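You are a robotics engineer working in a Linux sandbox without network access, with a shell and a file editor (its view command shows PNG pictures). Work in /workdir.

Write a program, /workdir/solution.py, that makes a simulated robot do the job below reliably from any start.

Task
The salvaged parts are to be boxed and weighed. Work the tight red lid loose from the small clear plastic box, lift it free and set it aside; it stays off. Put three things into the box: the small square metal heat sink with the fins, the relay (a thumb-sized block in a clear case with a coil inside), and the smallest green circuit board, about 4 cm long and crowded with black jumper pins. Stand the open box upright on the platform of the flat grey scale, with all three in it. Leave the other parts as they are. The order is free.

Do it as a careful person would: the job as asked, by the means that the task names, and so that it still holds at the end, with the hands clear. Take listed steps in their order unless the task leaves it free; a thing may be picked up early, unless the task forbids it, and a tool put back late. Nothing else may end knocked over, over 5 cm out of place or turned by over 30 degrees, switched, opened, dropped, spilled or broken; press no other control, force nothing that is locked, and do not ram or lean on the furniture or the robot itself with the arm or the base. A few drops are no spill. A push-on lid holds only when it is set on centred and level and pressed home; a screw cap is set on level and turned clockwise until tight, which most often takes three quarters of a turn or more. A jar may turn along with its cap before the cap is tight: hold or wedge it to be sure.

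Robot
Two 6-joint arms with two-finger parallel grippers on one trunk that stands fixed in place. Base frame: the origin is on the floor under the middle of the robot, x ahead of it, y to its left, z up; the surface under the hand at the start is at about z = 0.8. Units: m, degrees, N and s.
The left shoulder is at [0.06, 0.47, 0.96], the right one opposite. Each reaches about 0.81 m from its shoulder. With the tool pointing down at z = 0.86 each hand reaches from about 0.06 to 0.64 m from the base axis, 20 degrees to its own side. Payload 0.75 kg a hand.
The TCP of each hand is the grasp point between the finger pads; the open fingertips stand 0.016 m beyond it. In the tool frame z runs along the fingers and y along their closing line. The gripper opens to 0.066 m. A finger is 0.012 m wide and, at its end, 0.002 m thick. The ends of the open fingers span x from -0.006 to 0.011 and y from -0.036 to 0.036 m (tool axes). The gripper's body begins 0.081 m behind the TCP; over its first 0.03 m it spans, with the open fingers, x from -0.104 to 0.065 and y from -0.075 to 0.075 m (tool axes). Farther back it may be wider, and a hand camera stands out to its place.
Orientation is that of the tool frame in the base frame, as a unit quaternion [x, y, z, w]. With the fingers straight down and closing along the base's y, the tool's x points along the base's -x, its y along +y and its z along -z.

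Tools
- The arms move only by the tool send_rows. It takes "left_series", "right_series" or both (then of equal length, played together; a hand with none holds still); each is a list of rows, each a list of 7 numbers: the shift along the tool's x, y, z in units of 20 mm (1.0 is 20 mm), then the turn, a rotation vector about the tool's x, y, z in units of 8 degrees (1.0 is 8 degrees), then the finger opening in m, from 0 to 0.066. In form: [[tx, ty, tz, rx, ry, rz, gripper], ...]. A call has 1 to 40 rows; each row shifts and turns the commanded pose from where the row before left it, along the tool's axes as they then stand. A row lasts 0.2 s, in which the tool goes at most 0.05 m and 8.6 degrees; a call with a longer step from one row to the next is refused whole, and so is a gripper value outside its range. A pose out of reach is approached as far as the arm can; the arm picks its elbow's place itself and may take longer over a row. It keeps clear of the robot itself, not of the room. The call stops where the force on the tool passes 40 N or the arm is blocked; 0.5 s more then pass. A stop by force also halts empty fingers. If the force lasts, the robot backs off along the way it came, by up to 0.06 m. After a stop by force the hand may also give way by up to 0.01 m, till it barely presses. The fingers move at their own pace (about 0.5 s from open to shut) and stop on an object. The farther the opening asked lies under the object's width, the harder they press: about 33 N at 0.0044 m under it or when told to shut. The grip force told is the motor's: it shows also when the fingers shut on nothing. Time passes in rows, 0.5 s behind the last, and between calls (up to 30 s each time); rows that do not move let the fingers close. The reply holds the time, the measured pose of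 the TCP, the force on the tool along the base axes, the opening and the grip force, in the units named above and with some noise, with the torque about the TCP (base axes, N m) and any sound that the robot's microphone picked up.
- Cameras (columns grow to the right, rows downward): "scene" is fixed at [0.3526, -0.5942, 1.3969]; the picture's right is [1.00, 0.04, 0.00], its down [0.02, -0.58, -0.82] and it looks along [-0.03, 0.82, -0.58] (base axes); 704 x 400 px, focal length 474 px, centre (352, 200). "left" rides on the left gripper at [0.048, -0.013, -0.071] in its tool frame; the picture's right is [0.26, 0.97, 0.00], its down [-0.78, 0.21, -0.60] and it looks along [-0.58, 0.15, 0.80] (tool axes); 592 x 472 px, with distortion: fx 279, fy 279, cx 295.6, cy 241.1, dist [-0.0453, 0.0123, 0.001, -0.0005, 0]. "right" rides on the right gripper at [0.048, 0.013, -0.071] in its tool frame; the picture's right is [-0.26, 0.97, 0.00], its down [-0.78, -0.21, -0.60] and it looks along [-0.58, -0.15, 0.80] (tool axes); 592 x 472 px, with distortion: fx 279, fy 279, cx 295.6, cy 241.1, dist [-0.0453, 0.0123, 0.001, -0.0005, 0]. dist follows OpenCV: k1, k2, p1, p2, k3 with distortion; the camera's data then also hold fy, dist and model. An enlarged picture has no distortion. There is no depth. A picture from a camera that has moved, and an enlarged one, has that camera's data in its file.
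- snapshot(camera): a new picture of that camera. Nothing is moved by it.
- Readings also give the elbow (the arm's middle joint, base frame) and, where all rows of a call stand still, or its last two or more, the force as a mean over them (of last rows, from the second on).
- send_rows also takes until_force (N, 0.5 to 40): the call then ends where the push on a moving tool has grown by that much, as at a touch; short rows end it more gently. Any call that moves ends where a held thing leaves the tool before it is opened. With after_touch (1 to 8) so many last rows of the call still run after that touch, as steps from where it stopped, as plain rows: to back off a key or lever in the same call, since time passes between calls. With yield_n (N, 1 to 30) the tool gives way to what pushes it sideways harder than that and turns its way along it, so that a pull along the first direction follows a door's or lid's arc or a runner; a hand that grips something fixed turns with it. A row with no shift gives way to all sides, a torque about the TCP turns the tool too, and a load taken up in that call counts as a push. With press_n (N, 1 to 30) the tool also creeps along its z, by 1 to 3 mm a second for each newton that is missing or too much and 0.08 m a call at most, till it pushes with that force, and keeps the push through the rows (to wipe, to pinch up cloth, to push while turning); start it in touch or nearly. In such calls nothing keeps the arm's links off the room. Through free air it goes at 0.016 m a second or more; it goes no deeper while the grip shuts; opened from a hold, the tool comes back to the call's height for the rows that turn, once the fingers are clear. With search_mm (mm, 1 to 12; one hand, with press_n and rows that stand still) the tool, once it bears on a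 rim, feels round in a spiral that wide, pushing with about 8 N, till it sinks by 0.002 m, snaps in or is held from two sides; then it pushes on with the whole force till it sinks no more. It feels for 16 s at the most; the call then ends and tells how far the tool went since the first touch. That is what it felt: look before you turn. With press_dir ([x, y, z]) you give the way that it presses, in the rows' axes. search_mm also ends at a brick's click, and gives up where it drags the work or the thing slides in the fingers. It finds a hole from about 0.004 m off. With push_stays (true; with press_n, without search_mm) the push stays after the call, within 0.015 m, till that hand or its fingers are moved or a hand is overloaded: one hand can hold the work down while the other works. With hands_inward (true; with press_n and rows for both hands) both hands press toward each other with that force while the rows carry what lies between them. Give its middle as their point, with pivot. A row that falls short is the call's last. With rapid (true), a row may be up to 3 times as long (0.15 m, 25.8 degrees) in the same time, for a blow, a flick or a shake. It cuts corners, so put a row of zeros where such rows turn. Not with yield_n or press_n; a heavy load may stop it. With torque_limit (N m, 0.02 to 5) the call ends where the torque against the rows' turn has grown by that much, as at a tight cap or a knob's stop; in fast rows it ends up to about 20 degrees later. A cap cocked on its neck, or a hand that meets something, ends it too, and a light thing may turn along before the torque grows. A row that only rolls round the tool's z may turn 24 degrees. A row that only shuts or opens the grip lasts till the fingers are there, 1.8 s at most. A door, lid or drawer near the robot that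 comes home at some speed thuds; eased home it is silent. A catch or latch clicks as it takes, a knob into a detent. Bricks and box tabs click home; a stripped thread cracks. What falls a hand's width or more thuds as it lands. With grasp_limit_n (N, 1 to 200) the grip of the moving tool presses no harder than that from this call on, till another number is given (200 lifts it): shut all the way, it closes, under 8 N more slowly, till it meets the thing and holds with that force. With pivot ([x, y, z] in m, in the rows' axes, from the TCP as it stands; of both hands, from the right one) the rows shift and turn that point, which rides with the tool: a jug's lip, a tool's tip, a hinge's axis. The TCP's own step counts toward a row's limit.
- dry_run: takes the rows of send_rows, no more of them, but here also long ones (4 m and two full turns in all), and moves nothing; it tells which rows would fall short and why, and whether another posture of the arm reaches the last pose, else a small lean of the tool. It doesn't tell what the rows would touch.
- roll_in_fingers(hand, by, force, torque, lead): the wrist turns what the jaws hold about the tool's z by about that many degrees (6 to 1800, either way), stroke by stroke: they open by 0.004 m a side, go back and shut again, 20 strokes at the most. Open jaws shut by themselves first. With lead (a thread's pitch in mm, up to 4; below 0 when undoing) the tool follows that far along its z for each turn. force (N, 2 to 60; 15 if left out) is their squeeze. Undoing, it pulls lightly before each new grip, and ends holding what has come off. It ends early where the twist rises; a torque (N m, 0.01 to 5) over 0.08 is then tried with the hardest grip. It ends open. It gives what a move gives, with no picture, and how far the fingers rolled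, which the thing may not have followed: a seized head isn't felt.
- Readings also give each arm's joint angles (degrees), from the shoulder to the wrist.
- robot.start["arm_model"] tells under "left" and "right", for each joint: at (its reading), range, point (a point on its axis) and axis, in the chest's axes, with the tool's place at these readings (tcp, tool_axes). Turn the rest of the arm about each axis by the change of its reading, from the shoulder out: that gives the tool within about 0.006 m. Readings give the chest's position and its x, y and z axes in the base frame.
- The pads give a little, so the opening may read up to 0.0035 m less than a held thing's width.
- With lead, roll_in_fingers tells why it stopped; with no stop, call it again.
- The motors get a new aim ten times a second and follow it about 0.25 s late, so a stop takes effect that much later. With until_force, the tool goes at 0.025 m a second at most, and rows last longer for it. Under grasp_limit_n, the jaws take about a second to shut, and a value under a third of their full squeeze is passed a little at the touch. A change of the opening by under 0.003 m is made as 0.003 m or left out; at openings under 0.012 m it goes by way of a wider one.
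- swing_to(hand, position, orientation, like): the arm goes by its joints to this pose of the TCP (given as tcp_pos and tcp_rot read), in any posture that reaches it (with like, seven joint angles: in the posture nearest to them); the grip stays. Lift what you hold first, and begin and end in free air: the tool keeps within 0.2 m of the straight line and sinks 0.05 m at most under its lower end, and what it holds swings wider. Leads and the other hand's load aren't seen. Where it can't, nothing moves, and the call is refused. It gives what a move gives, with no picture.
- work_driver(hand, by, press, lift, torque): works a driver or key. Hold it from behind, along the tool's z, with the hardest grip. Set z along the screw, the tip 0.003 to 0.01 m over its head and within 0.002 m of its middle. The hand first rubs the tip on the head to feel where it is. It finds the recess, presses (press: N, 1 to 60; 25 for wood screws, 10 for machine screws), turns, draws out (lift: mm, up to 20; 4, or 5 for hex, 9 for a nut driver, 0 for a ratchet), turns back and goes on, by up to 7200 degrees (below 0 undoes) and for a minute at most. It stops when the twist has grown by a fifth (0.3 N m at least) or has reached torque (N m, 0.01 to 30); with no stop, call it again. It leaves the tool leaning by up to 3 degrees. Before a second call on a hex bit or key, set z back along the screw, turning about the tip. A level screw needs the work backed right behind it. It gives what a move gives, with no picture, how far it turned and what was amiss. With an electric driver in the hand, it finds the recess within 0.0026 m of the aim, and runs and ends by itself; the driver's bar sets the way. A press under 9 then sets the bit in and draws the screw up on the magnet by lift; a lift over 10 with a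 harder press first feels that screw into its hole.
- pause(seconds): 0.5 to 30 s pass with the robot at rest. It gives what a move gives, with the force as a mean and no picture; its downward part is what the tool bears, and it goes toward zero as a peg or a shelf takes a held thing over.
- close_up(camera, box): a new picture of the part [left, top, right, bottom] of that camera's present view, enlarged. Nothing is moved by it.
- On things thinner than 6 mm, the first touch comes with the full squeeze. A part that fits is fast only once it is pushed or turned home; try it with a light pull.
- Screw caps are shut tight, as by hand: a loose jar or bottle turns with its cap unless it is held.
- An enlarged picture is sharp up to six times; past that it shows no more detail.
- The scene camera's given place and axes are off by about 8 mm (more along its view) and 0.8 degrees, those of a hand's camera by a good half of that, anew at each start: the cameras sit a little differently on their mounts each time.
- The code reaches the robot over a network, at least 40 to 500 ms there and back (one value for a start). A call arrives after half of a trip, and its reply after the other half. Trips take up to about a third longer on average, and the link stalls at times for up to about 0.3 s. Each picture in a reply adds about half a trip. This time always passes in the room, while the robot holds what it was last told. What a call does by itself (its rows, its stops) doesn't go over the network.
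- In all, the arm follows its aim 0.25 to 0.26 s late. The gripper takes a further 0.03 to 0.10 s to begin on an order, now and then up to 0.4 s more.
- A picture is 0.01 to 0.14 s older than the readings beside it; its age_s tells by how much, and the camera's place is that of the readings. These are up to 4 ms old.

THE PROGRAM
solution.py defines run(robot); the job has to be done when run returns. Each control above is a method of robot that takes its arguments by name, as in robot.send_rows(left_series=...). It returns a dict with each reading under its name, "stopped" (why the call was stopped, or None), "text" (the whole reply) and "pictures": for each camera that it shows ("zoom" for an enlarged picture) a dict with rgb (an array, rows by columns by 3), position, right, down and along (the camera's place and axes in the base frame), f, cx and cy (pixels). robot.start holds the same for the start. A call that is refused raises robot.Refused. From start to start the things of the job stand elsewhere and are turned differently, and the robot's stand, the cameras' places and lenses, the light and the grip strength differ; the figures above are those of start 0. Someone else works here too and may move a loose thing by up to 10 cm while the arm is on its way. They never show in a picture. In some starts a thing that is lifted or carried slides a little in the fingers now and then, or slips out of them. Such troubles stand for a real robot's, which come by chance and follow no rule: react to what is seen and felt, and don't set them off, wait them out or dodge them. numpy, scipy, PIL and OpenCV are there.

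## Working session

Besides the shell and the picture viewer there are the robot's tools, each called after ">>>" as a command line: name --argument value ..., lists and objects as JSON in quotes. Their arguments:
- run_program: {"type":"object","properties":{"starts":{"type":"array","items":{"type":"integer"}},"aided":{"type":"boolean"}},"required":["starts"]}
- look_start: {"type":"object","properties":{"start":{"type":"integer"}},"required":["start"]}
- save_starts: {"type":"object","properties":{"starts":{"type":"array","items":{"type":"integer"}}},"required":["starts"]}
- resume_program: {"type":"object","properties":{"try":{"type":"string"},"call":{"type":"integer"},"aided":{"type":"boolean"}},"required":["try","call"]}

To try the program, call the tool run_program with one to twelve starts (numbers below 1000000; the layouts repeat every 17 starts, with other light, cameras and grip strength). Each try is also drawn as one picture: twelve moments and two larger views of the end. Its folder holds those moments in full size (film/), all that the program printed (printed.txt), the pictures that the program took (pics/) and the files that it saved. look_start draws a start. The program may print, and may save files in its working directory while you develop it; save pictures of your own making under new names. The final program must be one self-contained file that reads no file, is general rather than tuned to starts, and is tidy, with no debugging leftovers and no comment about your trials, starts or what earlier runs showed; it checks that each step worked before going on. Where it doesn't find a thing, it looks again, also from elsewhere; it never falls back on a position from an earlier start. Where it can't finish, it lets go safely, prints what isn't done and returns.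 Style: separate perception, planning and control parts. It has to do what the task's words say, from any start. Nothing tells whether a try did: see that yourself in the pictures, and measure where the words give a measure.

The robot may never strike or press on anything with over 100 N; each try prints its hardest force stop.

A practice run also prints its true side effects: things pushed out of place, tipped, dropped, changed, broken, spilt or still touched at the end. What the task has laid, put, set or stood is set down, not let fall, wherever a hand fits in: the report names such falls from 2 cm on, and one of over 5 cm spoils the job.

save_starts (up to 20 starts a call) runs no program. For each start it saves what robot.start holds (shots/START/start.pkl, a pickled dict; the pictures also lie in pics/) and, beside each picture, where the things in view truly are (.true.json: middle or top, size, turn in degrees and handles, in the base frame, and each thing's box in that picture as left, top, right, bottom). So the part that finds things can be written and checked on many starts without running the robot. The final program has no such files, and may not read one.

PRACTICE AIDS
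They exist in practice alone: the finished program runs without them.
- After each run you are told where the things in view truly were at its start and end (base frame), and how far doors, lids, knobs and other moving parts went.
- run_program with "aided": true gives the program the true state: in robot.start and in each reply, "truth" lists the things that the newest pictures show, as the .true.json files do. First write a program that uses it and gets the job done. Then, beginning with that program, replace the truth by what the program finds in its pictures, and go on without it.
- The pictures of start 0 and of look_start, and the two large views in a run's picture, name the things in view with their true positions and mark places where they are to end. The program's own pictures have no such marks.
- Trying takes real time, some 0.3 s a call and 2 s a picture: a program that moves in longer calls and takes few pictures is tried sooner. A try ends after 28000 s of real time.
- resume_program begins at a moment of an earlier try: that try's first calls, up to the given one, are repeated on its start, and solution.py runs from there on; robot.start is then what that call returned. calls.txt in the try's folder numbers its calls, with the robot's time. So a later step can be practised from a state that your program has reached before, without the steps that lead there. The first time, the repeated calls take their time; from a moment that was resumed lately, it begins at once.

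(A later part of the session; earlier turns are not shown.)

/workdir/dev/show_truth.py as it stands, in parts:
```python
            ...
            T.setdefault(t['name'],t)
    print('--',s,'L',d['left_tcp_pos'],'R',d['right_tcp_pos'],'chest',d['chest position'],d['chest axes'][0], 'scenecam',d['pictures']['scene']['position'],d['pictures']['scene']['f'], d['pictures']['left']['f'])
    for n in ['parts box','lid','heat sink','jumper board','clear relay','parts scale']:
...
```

View /workdir/dev/m1.png

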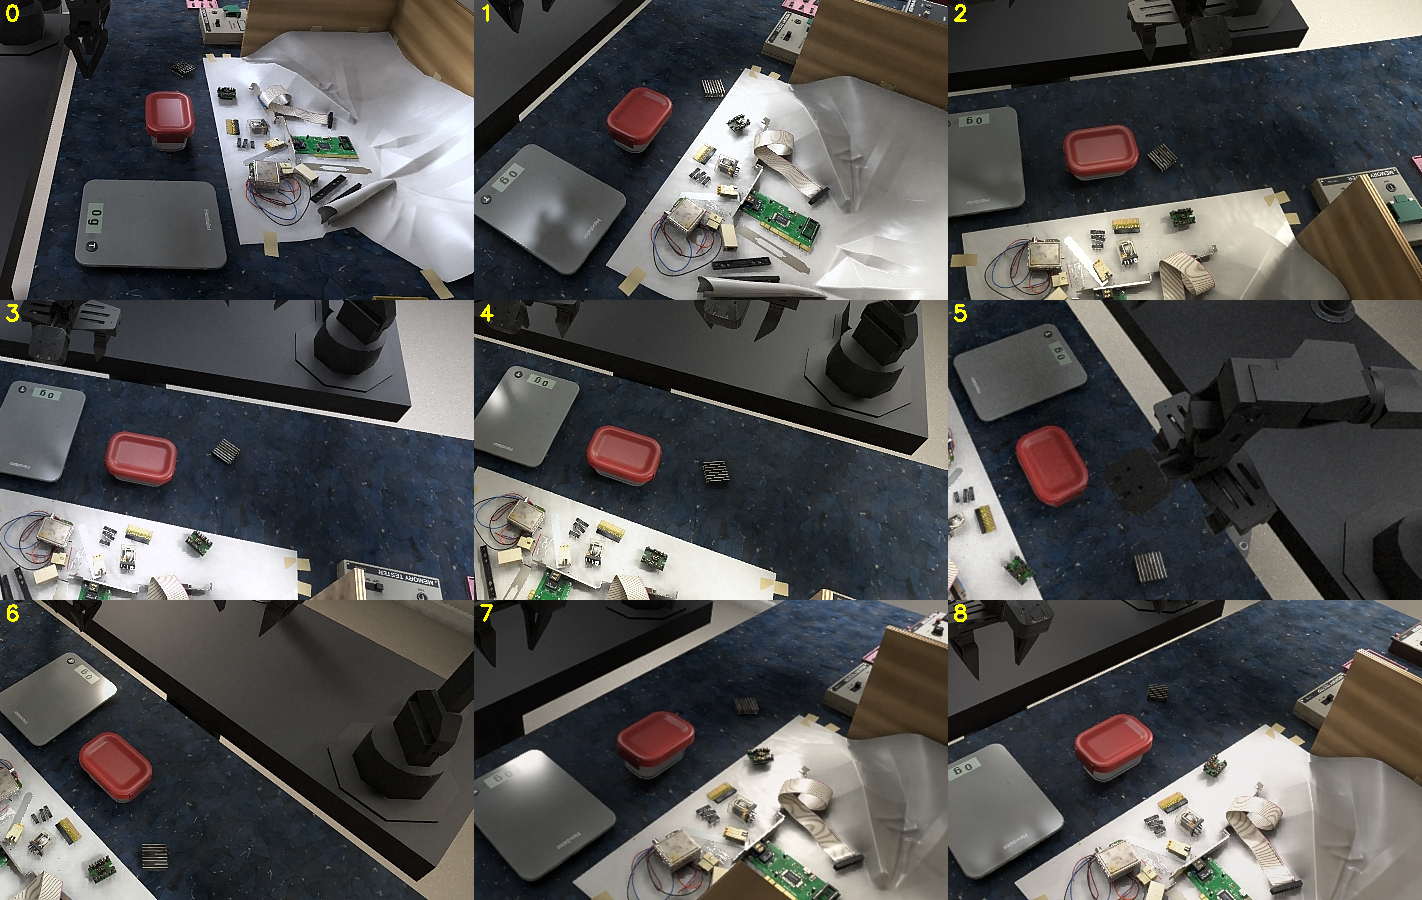

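View /workdir/dev/m2.png

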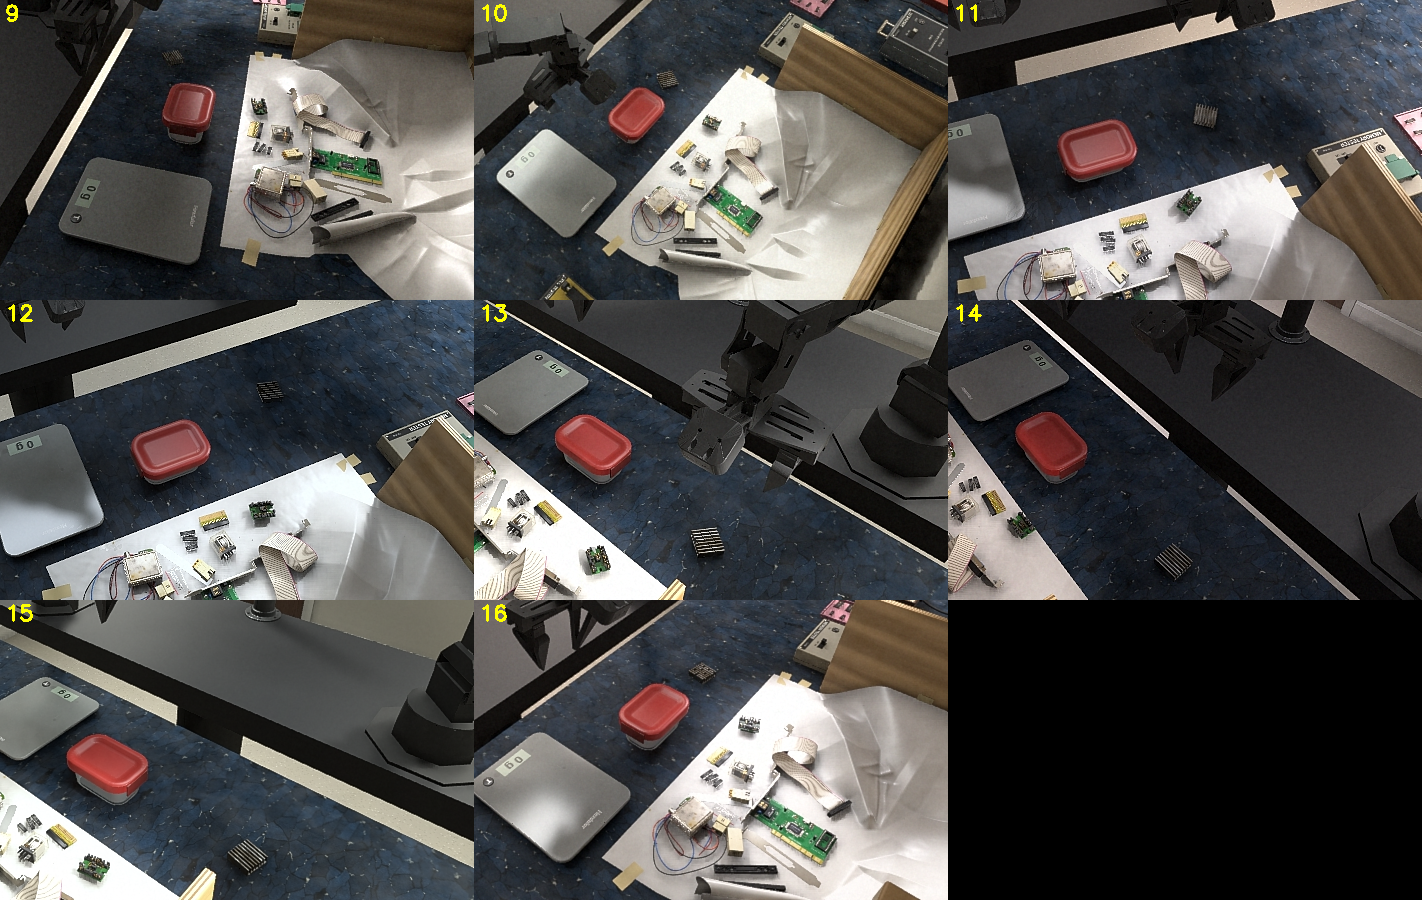

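```bash
cd /workdir; cat > dev/lib0.py <<'E'
import numpy as np, cv2, json, os, pickle
from scipy.spatial.transform import Rotation as Rot
np.set_printoptions(precision=4, suppress=True, linewidth=200)

def frame(z, y):
    z=np.array(z,float); z/=np.linalg.norm(z)
    y=np.array(y,float); y-=z*(y@z); y/=np.linalg.norm(y)
    return np.column_stack([np.cross(y,z),y,z])

class Bot:
    def __init__(s, robot):
        s.r=robot; s.last=robot.start; s.cmd={}; s.grip={}
        for h in ('left','right'):
            s.cmd[h]=s.pose(h); s.grip[h]=s.last[h+'_gripper_width']
    def pose(s,h):
        return np.array(s.last[h+'_tcp_pos']), Rot.from_quat(s.last[h+'_tcp_rot']).as_matrix()
    def rows(s,h,p,R,g,n):
        p0,R0=s.cmd[h]
        rv=Rot.from_matrix(R0.T@R).as_rotvec()/n
        out=[]; Rc=R0
        for i in range(n):
            t=Rc.T@(p-p0)/n
            out.append([*(t/0.02),*(np.degrees(rv)/8),g])
            Rc=Rc@Rot.from_rotvec(rv).as_matrix()
        return [[float(v) for v in r] for r in out]
    def count(s,h,p,R,step,turn):
        p0,R0=s.cmd[h]
        return int(max(1,np.ceil(np.linalg.norm(p-p0)/step),np.ceil(np.degrees(Rot.from_matrix(R0.T@R).magnitude())/turn)))
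    def move(s,h,p=None,R=None,g=None,step=0.03,turn=7,hold=0,**kw):
        p=s.cmd[h][0] if p is None else np.array(p,float)
        R=s.cmd[h][1] if R is None else R
        g=s.grip[h] if g is None else g
        n=s.count(h,p,R,step,turn)
        rows=s.rows(h,p,R,g,n)+[[0,0,0,0,0,0,g]]*hold
        s.last=s.r.send_rows(**{h+'_series':rows},**kw)
        s.cmd[h]=(p,R); s.grip[h]=g
        s.report(h)
        return s.last
    def report(s,h):
        p,R=s.pose(h); pc,Rc=s.cmd[h]
        print(h,'t',s.last['time_s'],'pos',p,'err mm',np.round((p-pc)*1000,1),'rot err',np.round(np.degrees(Rot.from_matrix(R@Rc.T).as_rotvec()),1),'F',s.last[h+'_wrist_force'],'M',s.last[h+'_moment'],'w',s.last[h+'_gripper_width'],s.last[h+'_finger_force'],'q',s.last[h+'_joint angles'],'STOP' if s.last['stopped'] else '',s.last['stopped'] or '')
def project(pic,P):
    P=np.atleast_2d(P)-pic['position']
    x=P@pic['right']/(P@pic['along']); y=P@pic['down']/(P@pic['along'])
    if pic.get('dist') is not None:
        k1,k2,p1,p2,k3=pic['dist']; r2=x*x+y*y; g=1+k1*r2+k2*r2*r2+k3*r2**3
        x,y=x*g+2*p1*x*y+p2*(r2+2*x*x), y*g+p1*(r2+2*y*y)+2*p2*x*y
    return np.column_stack([pic['cx']+pic['f']*x,pic['cy']+pic.get('fy',pic['f'])*y])
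def zoom(robot,cam,pic,P,half):
    u,v=project(pic,P)[0]; H,W=pic['rgb'].shape[:2]
    hw=half; hh=half*H/W
    u=np.clip(u,hw,W-hw); v=np.clip(v,hh,H-hh)
    return robot.close_up(camera=cam,box=[int(u-hw),int(v-hh),int(u+hw),int(v+hh)])
def truth(reply):
    t=reply['truth']
    if isinstance(t,dict): t=t.get('things',t)
    return {a['name']:a for a in t}
E
cat > dev/e1.py <<'E'
def run(robot):
    print(os.getcwd(), [m for m in dir(robot) if not m.startswith('_')])
    print(robot.start.keys()); print(robot.start['truth'])
    b=Bot(robot)
    T=truth(robot.start)
    sc=robot.start['pictures']['scene']
    r=zoom(robot,'scene',sc,T['lid']['centre'],58); print(r['text'], r.keys(), {k:{a:c for a,c in v.items() if a!='rgb'} for k,v in r['pictures'].items()})
    zoom(robot,'scene',sc,T['clear relay']['centre'],58)
    L=np.array(T['lid']['centre'])
    D=frame([0,0,-1],[0,1,0])
    r=b.move('right',[0.25,-0.3,1.1],D); print(r['text'], r['pictures'].keys())
    r=b.move('left',[0.35,L[1]+0.2,1.0],D)
    b.move('left'); b.move('left'); 
    # look at the lid's end from the side
    Rz=frame([0,-0.5,-0.85],[1,0,0])
    print(Rz)
    r=b.move('left',[L[0],L[1]+0.13,0.9],Rz)
    zoom(robot,'left',r['pictures']['left'],L+[0,0.05,-0.02],120)
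    Rz=frame([0,-0.85,-0.5],[1,0,0])
    r=b.move('left',[L[0],L[1]+0.13,0.86],Rz)
    zoom(robot,'left',r['pictures']['left'],L+[0,0.05,-0.02],120)
    print(r['truth'])
    b.move('left',[L[0],L[1]+0.13,0.96],Rz)
    r=b.move('left',[L[0],L[1]+0.03,0.96],D)
    zoom(robot,'left',r['pictures']['left'],L,120)
    r=b.move('left',g=0.0)
    robot.snapshot(camera='left')
E
cat dev/lib0.py dev/e1.py > solution.py
```

```text
(no output)
```

>>> run_program --starts '[0]' --aided true

```text
start 0: the program crashed; ended at 10 s after 7 calls; force stops 0; side effects: none; picture: runs/002_start0/film.png
truly, at the start (base frame, m): parts box middle [0.42, 0.13, 0.826], turned -90.0 degrees; heat sink middle [0.467, 0.363, 0.807], turned 131.0 degrees; jumper board middle [0.552, 0.258, 0.811], turned 176.0 degrees; clear relay middle [0.598, 0.142, 0.812], turned -83.0 degrees; parts scale pan top [0.398, -0.1, 0.818], turned -90.0 degrees; parts scale tare button middle [0.294, -0.155, 0.819], slid to -0.0 (shut 0.0, open 0.002); parts scale middle [0.38, -0.1, 0.809], turned -90.0 degrees; lid middle [0.42, 0.13, 0.851], turned -90.0 degrees; tin signal modulator middle [0.578, 0.007, 0.813], turned -98.0 degrees; red wire middle [0.581, -0.017, 0.803]; 20-pin memory chip marked 006 middle [0.554, 0.1, 0.805], turned -102.0 degrees; orange wire middle [0.589, -0.016, 0.805]; blue wire middle [0.59, -0.031, 0.804]; 20-pin memory chip marked 005 middle [0.564, 0.099, 0.805], turned -112.0 degrees; black wire middle [0.601, -0.022, 0.807]; black wire middle [0.602, -0.034, 0.808]
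truly, at the end (base frame, m): parts box middle [0.42, 0.13, 0.826], turned -90.0 degrees; heat sink middle [0.467, 0.363, 0.807], turned 131.0 degrees; jumper board middle [0.552, 0.258, 0.811], turned 176.0 degrees; clear relay middle [0.598, 0.142, 0.812], turned -83.0 degrees; parts scale pan top [0.398, -0.1, 0.818], turned -90.0 degrees; lid middle [0.42, 0.13, 0.851], turned -90.0 degrees; edge connector adapter middle [0.55, 0.151, 0.804], turned -95.0 degrees; 20-pin memory chip marked 006 middle [0.554, 0.1, 0.805], turned -102.0 degrees; printer port bracket middle [0.627, 0.228, 0.813], turned -82.0 degrees; 20-pin memory chip marked 005 middle [0.564, 0.099, 0.805], turned -112.0 degrees; 16-pin memory chip middle [0.578, 0.096, 0.805], turned -98.0 degrees; ribbon cable middle [0.669, 0.214, 0.818], its own corners [[0.634, 0.249, 0.807], [0.64, 0.216, 0.806], [0.742, 0.162, 0.804], [0.754, 0.194, 0.805]], 73% lying open; nylon plug middle [0.618, 0.095, 0.808], turned -66.0 degrees; slot cover middle [0.597, 0.072, 0.805], turned -59.0 degrees; small zip bag middle [0.617, 0.052, 0.803], turned -89.0 degrees; tin signal modulator middle [0.578, 0.007, 0.813], turned -98.0 degrees
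truly, parts that move: parts scale tare button slides from 0 (shut) to 2 (open) mm: -0 at the start, -0 to -0 on the way, -0 at the end; cell contact slider slides from 0 (shut) to 7 (open) mm: 0 at the start, 0 to 0 on the way, 0 at the end; chip tester power switch slides from 0 (shut) to 12 (open) mm: 0 at the start, 0 to 0 on the way, 0 at the end
 of its own', 'truth', 'pictures']) {'zoom': {'position': array([ 0.3526, -0.5942,  1.3969]), 'right': array([0.9993, 0.0367, 0.    ]), 'down': array([ 0.0212, -0.5782, -0.8156]), 'along': array([-0.0299,  0.8151, -0.5786]), 'f': 2875.5, 'cx': 55.0, 'cy': 115.2, 'age_s': 0.094}}
right t 3.1 pos [ 0.2512 -0.2979  1.1011] err mm [1.2 2.1 1.1] rot err [0.7 0.2 0.3] F [7.7, 8.1, 6.4] M [0.32, -0.27, -0.03] w 0.066 0.0 q [41.5, -19.0, 0.0, 101.8, 0.7, 96.9, 41.2]  
time_s: 3.1
left_tcp_pos: [0.3163, 0.2748, 1.1296]
left_tcp_rot: [0.0, 1.0, 0.004, -0.003]
left_wrist_force: [-2.2, 1.4, -2.0]
left_moment: [-0.07, -0.23, -0.01]
left_gripper_width: 0.066
left_finger_force: 0.1
left_joint angles: [37.4, -5.4, 0.0, 82.9, -0.1, 103.1, 37.3]
left_elbow: [0.085, 0.4509, 1.264]
right_tcp_pos: [0.2512, -0.2979, 1.1011]
right_tcp_rot: [-0.003, 1.0, 0.006, -0.002]
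right_wrist_force: [7.7, 8.1, 6.4]
right_moment: [0.32, -0.27, -0.03]
right_gripper_width: 0.066
right_finger_force: 0.0
right_joint angles: [41.5, -19.0, 0.0, 101.8, 0.7, 96.9, 41.2]
right_elbow: [0.029, -0.4969, 1.2631]
right joints allow a turn about the tool's z of: [130.0, -210.0]
chest position: [-0.0001, 0.0, 0.9602]
chest axes: [[1.0, 0.0, 0.0], [0.0, 1.0, 0.0], [0.0, 0.0, 1.0]] dict_keys([])
left t 4.8 pos [0.3517 0.3299 1.0057] err mm [ 1.7 -0.1  5.7] rot err [-0.3 -0.6 -0.1] F [0.8, -0.9, 7.0] M [0.18, 0.2, -0.01] w 0.066 0.0 q [25.6, -6.0, 0.0, 107.4, 0.1, 78.1, 25.4]  
left t 5.7 pos [0.3515 0.3302 1.0046] err mm [1.5 0.2 4.6] rot err [-0.3 -0.6 -0.1] F [1.1, -1.4, 5.4] M [0.22, 0.25, 0.05] w 0.066 0.1 q [25.6, -6.0, 0.0, 107.6, 0.1, 78.0, 25.4]  
left t 6.5 pos [0.3514 0.3303 1.0044] err mm [1.4 0.3 4.4] rot err [-0.3 -0.5 -0.1] F [0.3, -0.3, 5.6] M [0.22, 0.21, 0.02] w 0.066 0.0 q [25.6, -6.0, 0.0, 107.6, 0.1, 78.0, 25.4]  
[[ 0.      1.      0.    ]
 [ 0.8619  0.     -0.507 ]
 [-0.507   0.     -0.8619]]
left t 10.0 pos [0.4194 0.2595 0.9012] err mm [-0.6 -0.5  1.2] rot err [-0.1 -0.   0.2] F [-11.8, 2.0, -1.1] M [0.1, -0.24, 0.13] w 0.066 0.0 q [16.9, 12.9, 0.0, 110.7, 37.5, 52.9, -95.1]  
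Traceback (most recent call last):
  File "solution.py", line 75, in run
    zoom(robot,'left',r['pictures']['left'],L+[0,0.05,-0.02],120)
                      ~~~~~~~~~~~~~^^^^^^^^
KeyError: 'left'
```

```bash
cd /workdir; ls -R runs/002_start0; head -c 5000 runs/002_start0/printed.txt; cat runs/002_start0/calls.txt
```

```text
runs/002_start0:
calls.txt
film
film.png
pics
printed.txt
solution.py

runs/002_start0/film:
00_0s.png
01_0s.png
02_0s.png
03_6s.png
04_6s.png
05_6s.png
06_6s.png
07_6s.png
08_6s.png
09_10s.png
10_10s.png
11_10s.png

runs/002_start0/pics:
000_left.json
000_left.png
000_right.json
000_right.png
000_scene.json
000_scene.png
001_zoom.json
001_zoom.png
002_zoom.json
002_zoom.png
/workdir/runs/002_start0 ['Refused', 'start']
dict_keys(['stopped', 'text', 'time_s', 'left_tcp_pos', 'left_tcp_rot', 'left_wrist_force', 'left_moment', 'left_gripper_width', 'left_finger_force', 'left_joint angles', 'left_elbow', 'right_tcp_pos', 'right_tcp_rot', 'right_wrist_force', 'right_moment', 'right_gripper_width', 'right_finger_force', 'right_joint angles', 'right_elbow', 'chest position', 'chest axes', 'truth', 'pictures', 'arm_model'])
[{'name': 'parts box', 'centre': [0.42, 0.13, 0.826], 'size': [0.122, 0.082, 0.053], 'yaw': -90.0, 'tilt': 0, 'foot_top_z': [0.8, 0.853]}, {'name': 'heat sink', 'centre': [0.467, 0.363, 0.807], 'size': [0.04, 0.04, 0.014], 'yaw': 131.0, 'tilt': 0, 'foot_top_z': [0.8, 0.814]}, {'name': 'jumper board', 'centre': [0.552, 0.258, 0.811], 'size': [0.039, 0.027, 0.019], 'yaw': 176.0, 'tilt': 0, 'foot_top_z': [0.802, 0.821]}, {'name': 'clear relay', 'centre': [0.598, 0.142, 0.812], 'size': [0.026, 0.04, 0.021], 'yaw': -83.0, 'tilt': 0, 'foot_top_z': [0.802, 0.823]}, {'name': 'parts scale pan', 'top': [0.398, -0.1, 0.818], 'size': [0.146,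 0.14], 'yaw': -90.0}, {'name': 'parts scale tare button', 'centre': [0.294, -0.155, 0.819], 'handles': [[0.294, -0.155, 0.821]], 'moves': 'slides', 'axis': [0.0, 0.0, -1.0], 'now': -0.0, 'shut_open': [0.0, 0.002]}, {'name': 'parts scale', 'centre': [0.38, -0.1, 0.809], 'size': [0.17, 0.22, 0.018], 'yaw': -90.0, 'tilt': 0, 'foot_top_z': [0.8, 0.818]}, {'name': 'lid', 'centre': [0.42, 0.13, 0.851], 'size': [0.13, 0.09, 0.017], 'yaw': -90.0, 'tilt': 0, 'foot_top_z': [0.843, 0.86]}, {'name': 'tin signal modulator', 'centre': [0.578, 0.007, 0.813], 'size': [0.054, 0.051, 0.022], 'yaw': -98.0, 'tilt': 0, 'foot_top_z': [0.802, 0.824]}, {'name': 'red wire', 'centre': [0.581, -0.017, 0.803], 'corners': [[0.621, 0.003, 0.805], [0.556, 0.008, 0.802], [0.553, -0.024, 0.802], [0.605, -0.053, 0.802]], 'top_z': 0.806}, {'name': '20-pin memory chip marked 006', 'centre': [0.554, 0.1, 0.805], 'size': [0.025, 0.008, 0.007], 'yaw': -102.0, 'tilt': 0, 'foot_top_z': [0.802, 0.808]}, {'name': 'orange wire', 'centre': [0.589, -0.016, 0.805], 'corners': [[0.635, -0.015, 0.806], [0.602, 0.017, 0.807], [0.546, -0.022, 0.803], [0.561, -0.06, 0.803]], 'top_z': 0.807}, {'name': 'blue wire', 'centre': [0.59, -0.031, 0.804], 'corners': [[0.615, 0.012, 0.803], [0.559, 0.008, 0.809], [0.562, -0.06, 0.807], [0.609, -0.08, 0.803]], 'top_z': 0.809}, {'name': '20-pin memory chip marked 005', 'centre': [0.564, 0.099, 0.805], 'size': [0.024, 0.008, 0.007], 'yaw': -112.0, 'tilt': 0, 'foot_top_z': [0.802, 0.808]}, {'name': 'black wire', 'centre': [0.601, -0.022, 0.807], 'corners': [[0.625, -0.043, 0.804], [0.632, 0.004, 0.809], [0.561, 0.008, 0.811], [0.568, -0.037, 0.809]], 'top_z': 0.811}, {'name': 'black wire', 'centre': [0.602, -0.034, 0.808], 'corners': [[0.65, -0.01, 0.814], [0.588, 0.038, 0.804], [0.558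, -0.05, 0.805], [0.602, -0.094, 0.805]], 'top_z': 0.816}]
6.06 times; it has an f, cx and cy of its own dict_keys(['stopped', 'text', '6.06 times; it has an f, cx and cy of its own', 'truth', 'pictures']) {'zoom': {'position': array([ 0.3526, -0.5942,  1.3969]), 'right': array([0.9993, 0.0367, 0.    ]), 'down': array([ 0.0212, -0.5782, -0.8156]), 'along': array([-0.0299,  0.8151, -0.5786]), 'f': 2875.5, 'cx': 55.0, 'cy': 115.2, 'age_s': 0.094}}
right t 3.1 pos [ 0.2512 -0.2979  1.1011] err mm [1.2 2.1 1.1] rot err [0.7 0.2 0.3] F [7.7, 8.1, 6.4] M [0.32, -0.27, -0.03] w 0.066 0.0 q [41.5, -19.0, 0.0, 101.8, 0.7, 96.9, 41.2]  
time_s: 3.1
left_tcp_pos: [0.3163, 0.2748, 1.1296]
left_tcp_rot: [0.0, 1.0, 0.004, -0.003]
left_wrist_force: [-2.2, 1.4, -2.0]
left_moment: [-0.07, -0.23, -0.01]
left_gripper_width: 0.066
left_finger_force: 0.1
left_joint angles: [37.4, -5.4, 0.0, 82.9, -0.1, 103.1, 37.3]
left_elbow: [0.085, 0.4509, 1.264]
right_tcp_pos: [0.2512, -0.2979, 1.1011]
right_tcp_rot: [-0.003, 1.0, 0.006, -0.002]
right_wrist_force: [7.7, 8.1, 6.4]
right_moment: [0.32, -0.27, -0.03]
right_gripper_width: 0.066
right_finger_force: 0.0
right_joint angles: [41.5, -19.0, 0.0, 101.8, 0.7, 96.9, 41.2]
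right_elbow: [0.029, -0.4969, 1.2631]
right joints allow a turn about the tool's z of: [130.0, -210.0]
chest position: [-0.0001, 0.0, 0.9602]
chest axes: [[1.0, 0.0, 0.0], [0.0, 1.0, 0.0], [0.0, 0.0, 1.0]] dict_keys([])
left t 4.8 pos [0.3517 0.3299 1.0057] err mm [ 1.7 -0.1  5.7] rot err [-0.3 -0.6 -0.1] F [0.8, -0.9, 7.0] M [0.18, 0.2, -0.01] w 0.066 0.0 q [25.6, -6.0, 0.0, 107.4, 0.1, 78.1, 25.4]  
left t 5.7 pos [0.3515 0.3302 1.0046] err mm [1.5 0.2 4.6] rot err [-0.3 -0.6 -0.1] F [1.1, -1.4, 5.4] M [0.22, 0.25, 0.05] w 0.066 0.1 q [25.6, -6.0, 0.0, 107.6, 0.1, 78.0, 25.4]  
left t 6.5 pos [0.3514 0.3303 1.0044] err mm [1.4 0.3 4.4] rot err [-0.3 -0.5 -0.1] F [0.3, -0.3, 5.6] M [0.22, 0.21, 0.02] w 0.066 0.0 q [25.6, -6.0, 0.0, 107.6, 0.1, 78.0, 25.4]  
[[ 0.      1.      0.    ]
 [ 0.8619  0.     -0.507 ]
 [-0.507   0.     -0.8619]]
left t 10.0 pos [0.4194 0.2595 0.9012] err mm [-1 0.1 s close_up
2 0.3 s close_up
3 3.1 s send_rows
4 4.8 s send_rows
5 5.7 s send_rows
6 6.5 s send_rows
7 10.0 s send_rows
```

View /workdir/runs/002_start0/film.png

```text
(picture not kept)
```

View /workdir/runs/002_start0/pics/001_zoom.png

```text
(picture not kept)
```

View /workdir/runs/002_start0/pics/002_zoom.png

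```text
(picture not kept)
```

```bash
cd /workdir; cat > dev/e1.py <<'E'
def run(robot):
    b=Bot(robot)
    T=truth(robot.start)
    sc=robot.start['pictures']['scene']
    zoom(robot,'scene',sc,T['lid']['centre'],58)
    L=np.array(T['lid']['centre'])
    D=frame([0,0,-1],[0,1,0])
    def look(h,P,half):
        r=robot.snapshot(camera=h); print(r['text'])
        zoom(robot,h,r['pictures'][h],P,half)
    r=b.move('right',[0.25,-0.3,1.1],D)
    r=b.move('left',[0.35,L[1]+0.2,1.0],D)
    Rz=frame([0,-0.5,-0.85],[1,0,0])
    r=b.move('left',[L[0],L[1]+0.13,0.9],Rz)
    look('left',L+[0,0.05,-0.02],120)
    Rz=frame([0,-0.85,-0.5],[1,0,0])
    r=b.move('left',[L[0],L[1]+0.13,0.86],Rz)
    look('left',L+[0,0.05,-0.02],120)
    b.move('left',[L[0],L[1]+0.16,0.96],Rz)
    Rz=frame([0,0,-1],[1,0,0])
    b.move('left',[L[0],L[1]+0.16,0.96],Rz)
    b.move('left',[L[0],L[1]+0.16,0.96],D)
    b.move('left',[L[0]-0.10,L[1]+0.02,0.96],D)
    b.move('left',[L[0]-0.10,L[1]+0.02,0.84],D)
    look('left',L,120)
    b.move('left',[L[0]-0.10,L[1]+0.02,0.96],D)
    r=b.move('left',[L[0],L[1]+0.03,0.96],D)
    look('left',L,120)
    r=b.move('left',g=0.0)
    robot.snapshot(camera='left')
    b.move('left',[0.35,L[1]+0.2,1.0],D)
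    b.move('left',[0.35,L[1]+0.2,1.0],frame([0,0,-1],[-1,0,0]))
    b.move('left',[L[0],L[1]+0.12,0.84],frame([0,0,-1],[-1,0,0]),g=0.066)
    look('left',L+[0,0.05,-0.02],120)
E
cat dev/lib0.py dev/e1.py > solution.py
```

```text
(no output)
```

>>> run_program --starts '[0,15]' --aided true

```text
start 0: the program ran to its end; ended at 35 s after 27 calls; force stops 0; side effects: none; picture: runs/003_start0/film.png
truly, at the start (base frame, m): parts box middle [0.42, 0.13, 0.826], turned -90.0 degrees; heat sink middle [0.467, 0.363, 0.807], turned 131.0 degrees; jumper board middle [0.552, 0.258, 0.811], turned 176.0 degrees; clear relay middle [0.598, 0.142, 0.812], turned -83.0 degrees; parts scale pan top [0.398, -0.1, 0.818], turned -90.0 degrees; parts scale tare button middle [0.294, -0.155, 0.819], slid to -0.0 (shut 0.0, open 0.002); parts scale middle [0.38, -0.1, 0.809], turned -90.0 degrees; lid middle [0.42, 0.13, 0.851], turned -90.0 degrees; tin signal modulator middle [0.578, 0.007, 0.813], turned -98.0 degrees; red wire middle [0.581, -0.017, 0.803]; 20-pin memory chip marked 006 middle [0.554, 0.1, 0.805], turned -102.0 degrees; orange wire middle [0.589, -0.016, 0.805]; blue wire middle [0.59, -0.031, 0.804]; 20-pin memory chip marked 005 middle [0.564, 0.099, 0.805], turned -112.0 degrees; black wire middle [0.601, -0.022, 0.807]; black wire middle [0.602, -0.034, 0.808]
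truly, at the end (base frame, m): parts box middle [0.42, 0.13, 0.826], turned -90.0 degrees; heat sink middle [0.467, 0.363, 0.807], turned 131.0 degrees; jumper board middle [0.552, 0.258, 0.811], turned 176.0 degrees; clear relay middle [0.598, 0.142, 0.812], turned -83.0 degrees; parts scale pan top [0.398, -0.1, 0.818], turned -90.0 degrees; lid middle [0.42, 0.13, 0.851], turned -90.0 degrees; edge connector adapter middle [0.55, 0.151, 0.804], turned -95.0 degrees; 20-pin memory chip marked 006 middle [0.554, 0.1, 0.805], turned -102.0 degrees; printer port bracket middle [0.627, 0.228, 0.813], turned -82.0 degrees; 20-pin memory chip marked 005 middle [0.564, 0.099, 0.805], turned -112.0 degrees; 16-pin memory chip middle [0.578, 0.096, 0.805], turned -98.0 degrees; ribbon cable middle [0.669, 0.214, 0.818], its own corners [[0.634, 0.249, 0.807], [0.64, 0.216, 0.806], [0.742, 0.162, 0.804], [0.754, 0.194, 0.805]], 73% lying open; nylon plug middle [0.618, 0.095, 0.808], turned -66.0 degrees; slot cover middle [0.597, 0.072, 0.805], turned -59.0 degrees; small zip bag middle [0.617, 0.052, 0.803], turned -89.0 degrees; tin signal modulator middle [0.578, 0.007, 0.813], turned -98.0 degrees
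truly, parts that move: parts scale tare button slides from 0 (shut) to 2 (open) mm: -0 at the start, -0 to -0 on the way, -0 at the end; cell contact slider slides from 0 (shut) to 7 (open) mm: 0 at the start, 0 to 0 on the way, 0 at the end; chip tester power switch slides from 0 (shut) to 12 (open) mm: 0 at the start, 0 to 0 on the way, 0 at the end
.1, 78.2, 25.5]  
left t 8.1 pos [0.418  0.2589 0.9024] err mm [-2.  -1.1  2.4] rot err [ 0.1 -0.2 -0. ] F [-12.2, 2.5, -0.6] M [0.12, -0.27, 0.15] w 0.066 0.0 q [17.1, 12.6, 0.0, 110.7, 37.0, 53.1, -94.8]  
taken
left t 10.3 pos [0.4226 0.2597 0.8644] err mm [ 2.6 -0.3  4.4] rot err [ 0.2 -0.8 -0.2] F [3.8, -2.0, 4.6] M [0.28, -0.09, 0.09] w 0.066 0.0 q [6.1, 25.5, 0.0, 117.4, 74.7, 62.3, -138.2]  
taken
left t 12.3 pos [0.4186 0.2883 0.9494] err mm [ -1.4  -1.7 -10.6] rot err [-0.2  1.5  0.1] F [-0.1, -2.0, -8.2] M [0.1, -0.17, 0.27] w 0.066 0.1 q [1.5, 13.4, 0.0, 115.3, 65.8, 71.2, -122.8]  
left t 14.7 pos [0.4195 0.2916 0.9614] err mm [-0.5  1.6  1.4] rot err [-0.6  0.   0.2] F [-12.2, 6.0, -3.3] M [-0.16, -0.2, 0.01] w 0.066 0.1 q [26.1, 10.3, 0.0, 95.9, 0.6, 73.5, -63.9]  
left t 18.0 pos [0.4191 0.2918 0.9613] err mm [-0.9  1.8  1.3] rot err [-0.2  0.1 -0.2] F [-2.7, 2.5, 1.2] M [0.05, 0.28, -0.02] w 0.066 0.1 q [26.3, 10.4, 0.0, 95.7, 0.3, 73.9, 26.0]  
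left t 19.9 pos [0.3195 0.1543 0.9619] err mm [-0.5  4.3  1.9] rot err [-0.1 -0.3  0. ] F [-9.2, 10.8, -3.7] M [-0.3, -0.12, -0.02] w 0.066 0.0 q [50.7, 11.6, 0.0, 93.9, -0.1, 74.2, 50.7]  
left t 21.4 pos [0.3215 0.1507 0.847 ] err mm [1.5 0.7 7. ] rot err [-0.3 -0.6 -0.1] F [2.2, -0.9, 5.9] M [0.09, 0.19, 0.02] w 0.066 0.1 q [50.8, 21.2, 0.0, 103.6, -0.2, 54.4, 50.8]  
taken
left t 23.3 pos [0.318  0.1532 0.948 ] err mm [ -2.    3.2 -12. ] rot err [1.3 0.7 0. ] F [0.2, 0.6, -8.3] M [-0.23, -0.13, -0.06] w 0.066 0.0 q [51.0, 13.4, 0.0, 94.1, -0.2, 74.0, 50.9]  
left t 24.8 pos [0.4167 0.1591 0.9604] err mm [-3.3 -0.9  0.4] rot err [ 0.  -0.3  0. ] F [-12.2, 11.7, -3.7] M [-0.12, -0.24, 0.01] w 0.066 0.1 q [41.2, 24.1, 0.0, 75.4, -0.2, 80.4, 41.1]  
taken
left t 26.6 pos [0.4176 0.1586 0.9607] err mm [-2.4 -1.4  0.7] rot err [ 0.2 -0.1  0. ] F [-14.9, 11.5, -4.8] M [-0.21, -0.29, 0.01] w 0.0 26.0 q [41.1, 24.4, 0.0, 74.8, -0.2, 80.8, 41.1]  
left t 28.9 pos [0.3519 0.3278 0.9951] err mm [ 1.9 -2.2 -4.9] rot err [0.3 0.5 0. ] F [12.0, -5.9, 0.6] M [-0.09, -0.36, 0.01] w 0.0 25.7 q [26.0, -4.7, 0.0, 108.0, 0.0, 77.3, 25.9]  
left t 32.1 pos [0.3512 0.3298 0.9952] err mm [ 1.2 -0.2 -4.8] rot err [ 0.1  0.6 -0.3] F [9.6, -4.4, 2.2] M [0.15, 0.15, -0.04] w 0.0 25.5 q [25.6, -5.0, 0.0, 108.4, 0.2, 77.2, 115.1]  
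left t 34.2 pos [0.4169 0.2533 0.8427] err mm [-3.1  3.3  2.7] rot err [-0.1  0.2 -0.2] F [-10.4, 6.9, 1.7] M [0.26, 0.22, -0.06] w 0.066 0.0 q [31.2, 22.8, 0.0, 101.9, 0.3, 55.4, 120.8]  
taken

start 15: the program ran to its end; ended at 35 s after 27 calls; force stops 0; side effects: none; picture: runs/003_start15/film.png
truly, at the start (base frame, m): parts box middle [0.47, 0.08, 0.826], turned -90.0 degrees; heat sink middle [0.457, 0.337, 0.807], turned -13.0 degrees; jumper board middle [0.616, 0.184, 0.811], turned 102.0 degrees; clear relay middle [0.648, 0.092, 0.812], turned -83.0 degrees; parts scale pan top [0.448, -0.15, 0.818], turned -90.0 degrees; parts scale middle [0.43, -0.15, 0.809], turned -90.0 degrees; parts scale tare button middle [0.344, -0.205, 0.819], slid to -0.0 (shut 0.0, open 0.002); lid middle [0.47, 0.08, 0.851], turned -90.0 degrees; tin signal modulator middle [0.628, -0.043, 0.813], turned -98.0 degrees; 20-pin memory chip marked 006 middle [0.604, 0.05, 0.805], turned -102.0 degrees; red wire middle [0.631, -0.067, 0.803]; 20-pin memory chip marked 005 middle [0.614, 0.049, 0.805], turned -112.0 degrees; orange wire middle [0.639, -0.066, 0.805]; blue wire middle [0.64, -0.081, 0.804]; 16-pin memory chip middle [0.628, 0.046, 0.805], turned -98.0 degrees; black wire middle [0.651, -0.072, 0.807]
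truly, at the end (base frame, m): parts box middle [0.47, 0.08, 0.826], turned -90.0 degrees; heat sink middle [0.457, 0.337, 0.807], turned -13.0 degrees; jumper board middle [0.616, 0.184, 0.811], turned 102.0 degrees; clear relay middle [0.648, 0.092, 0.812], turned -83.0 degrees; parts scale pan top [0.448, -0.15, 0.818], turned -90.0 degrees; lid middle [0.47, 0.08, 0.851], turned -90.0 degrees; edge connector adapter middle [0.6, 0.101, 0.804], turned -95.0 degrees; 20-pin memory chip marked 006 middle [0.604, 0.05, 0.805], turned -102.0 degrees; printer port bracket middle [0.677, 0.178, 0.813], turned -82.0 degrees; 20-pin memory chip marked 005 middle [0.614, 0.049, 0.805], turned -112.0 degrees; 16-pin memory chip middle [0.628, 0.046, 0.805], turned -98.0 degrees; ribbon cable middle [0.719, 0.164, 0.818], its own corners [[0.684, 0.199, 0.807], [0.69, 0.166, 0.806], [0.792, 0.112, 0.804], [0.804, 0.144, 0.805]], 73% lying open; nylon plug middle [0.668, 0.045, 0.808], turned -66.0 degrees; slot cover middle [0.647, 0.022, 0.805], turned -59.0 degrees; small zip bag middle [0.667, 0.002, 0.803], turned -89.0 degrees; tin signal modulator middle [0.628, -0.043, 0.813], turned -98.0 degrees
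truly, parts that move: parts scale tare button slides from 0 (shut) to 2 (open) mm: -0 at the start, -0 to -0 on the way, -0 at the end; cell contact slider slides from 0 (shut) to 7 (open) mm: 0 at the start, 0 to 0 on the way, 0 at the end; chip tester power switch slides from 0 (shut) to 12 (open) mm: 0 at the start, 0 to 0 on the way, 0 at the end
7, 0.4, 78.6, 33.2]  
left t 8.2 pos [0.468  0.2101 0.9023] err mm [-2.   0.1  2.3] rot err [-0.3 -0.   0.2] F [-15.1, 4.6, -0.2] M [0.07, -0.46, 0.16] w 0.066 0.0 q [21.2, 22.8, 0.0, 94.9, 35.1, 55.6, -87.3]  
taken
left t 10.4 pos [0.4723 0.2073 0.8653] err mm [ 2.3 -2.7  5.3] rot err [-0.2 -0.7 -0.3] F [2.4, -1.6, 4.8] M [0.33, -0.18, 0.2] w 0.066 0.2 q [12.3, 32.6, 0.0, 103.0, 75.3, 60.6, -129.3]  
taken
left t 12.3 pos [0.4685 0.2386 0.9435] err mm [ -1.5  -1.4 -16.5] rot err [-0.2  2.2 -0.1] F [-1.7, -0.5, -9.2] M [0.1, -0.18, 0.4] w 0.066 0.1 q [8.1, 22.5, 0.0, 102.1, 67.4, 68.3, -116.0]  
left t 14.8 pos [0.4694 0.2407 0.9613] err mm [-0.6  0.7  1.3] rot err [-1.1 -0.2  0. ] F [-16.2, 10.7, -5.3] M [-0.25, -0.33, -0.01] w 0.066 0.0 q [28.9, 22.9, 0.0, 77.2, 0.8, 79.3, -61.3]  
left t 18.1 pos [0.47   0.2399 0.9612] err mm [ 0.  -0.1  1.2] rot err [-0.5  0.1 -0.3] F [-4.3, 2.9, 1.2] M [0.02, 0.21, 0.02] w 0.066 0.1 q [29.1, 23.4, 0.0, 76.3, 0.6, 80.2, 28.6]  
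left t 20.0 pos [0.3697 0.1023 0.9636] err mm [-0.3  2.3  3.6] rot err [-0.5 -0.2 -0.1] F [-13.2, 16.3, -5.5] M [-0.36, -0.24, -0.01] w 0.066 0.0 q [49.8, 25.3, 0.0, 72.8, 0.2, 81.4, 49.7]  
left t 21.5 pos [0.3727 0.0975 0.8479] err mm [ 2.7 -2.5  7.9] rot err [-0.6 -0.3  0. ] F [2.0, -2.1, 5.1] M [0.29, 0.2, -0.02] w 0.066 0.1 q [49.9, 33.2, 0.0, 82.6, 0.2, 63.5, 49.8]  
taken
left t 23.5 pos [0.3697 0.1011 0.9407] err mm [ -0.3   1.1 -19.3] rot err [1.4 1.4 0. ] F [-1.1, -0.5, -8.9] M [-0.29, -0.24, 0.01] w 0.066 0.1 q [49.9, 28.1, 0.0, 72.7, 0.2, 81.2, 49.8]  
left t 24.9 pos [0.4684 0.1109 0.9628] err mm [-1.6  0.9  2.8] rot err [-0.3  0.   0.1] F [-22.0, 18.6, -7.4] M [-0.2, -0.32, 0.04] w 0.066 0.1 q [41.2, 41.6, 0.0, 45.0, 0.3, 93.3, 41.3]  
taken
left t 26.7 pos [0.4693 0.1104 0.9632] err mm [-0.7  0.4  3.2] rot err [-0.5  0.   0. ] F [-15.0, 12.5, -2.8] M [0.02, -0.13, 0.03] w 0.0 25.7 q [41.2, 41.9, 0.0, 44.4, 0.4, 93.5, 41.2]  
left t 29.2 pos [0.3511 0.2777 0.993 ] err mm [ 1.1 -2.3 -7. ] rot err [0.1 1.  0.1] F [13.0, -9.0, 4.2] M [0.32, 0.3, -0.02] w 0.0 25.8 q [33.2, 0.1, 0.0, 102.9, 0.5, 78.1, 33.1]  
left t 32.5 pos [0.3509 0.2796 0.9933] err mm [ 0.9 -0.4 -6.7] rot err [ 0.2  1.1 -0.3] F [9.8, -6.9, -2.0] M [0.04, -0.08, -0.02] w 0.0 25.6 q [32.9, -0.2, 0.0, 103.2, 0.5, 78.0, 122.3]  
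left t 34.7 pos [0.4672 0.2017 0.8436] err mm [-2.8  1.7  3.6] rot err [-0.3  0.3  0. ] F [-13.4, 10.1, 2.1] M [0.2, 0.43, 0.01] w 0.0658 0.1 q [33.2, 34.3, 0.0, 81.6, 0.5, 64.2, 122.9]  
taken
```

```bash
cd /workdir; ls runs/003_start0/pics; cat > dev/mont.py <<'E'
import sys,cv2,numpy as np,os
out=sys.argv[1]; cols=int(sys.argv[2]); fs=sys.argv[3:]
scale=float(os.environ.get('S','1')); gam=float(os.environ.get('G','1'))
ims=[cv2.imread(f) for f in fs]
ims=[cv2.resize(i,None,fx=scale,fy=scale,interpolation=cv2.INTER_AREA if scale<1 else cv2.INTER_CUBIC) for i in ims]
H=max(i.shape[0] for i in ims); W=max(i.shape[1] for i in ims)
rows=(len(ims)+cols-1)//cols
M=np.zeros((rows*H,cols*W,3),np.uint8)
for k,(i,f) in enumerate(zip(ims,fs)):
    i=(255*(i/255.)**gam).astype(np.uint8)
    p=f.split('/'); lab=(p[-3] if len(p)>2 else '')+'/'+p[-1][:-4]
    cv2.putText(i,lab,(3,12),0,0.4,(0,255,255),1)
    M[k//cols*H:k//cols*H+i.shape[0],k%cols*W:k%cols*W+i.shape[1]]=i
cv2.imwrite(out,M)
E
P=runs/003_start0/pics; G=0.7 python3 dev/mont.py dev/a.png 3 $(ls $P/*.png | tail -n +5)
```

```text
000_left.json
000_left.png
000_right.json
000_right.png
000_scene.json
000_scene.png
001_zoom.json
001_zoom.png
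006_left.json
006_left.png
007_zoom.json
007_zoom.png
009_left.json
009_left.png
010_zoom.json
010_zoom.png
018_left.json
018_left.png
019_zoom.json
019_zoom.png
022_left.json
022_left.png
024_zoom.json
024_zoom.png
026_left.json
026_left.png
031_left.json
031_left.png
032_zoom.json
032_zoom.png
```

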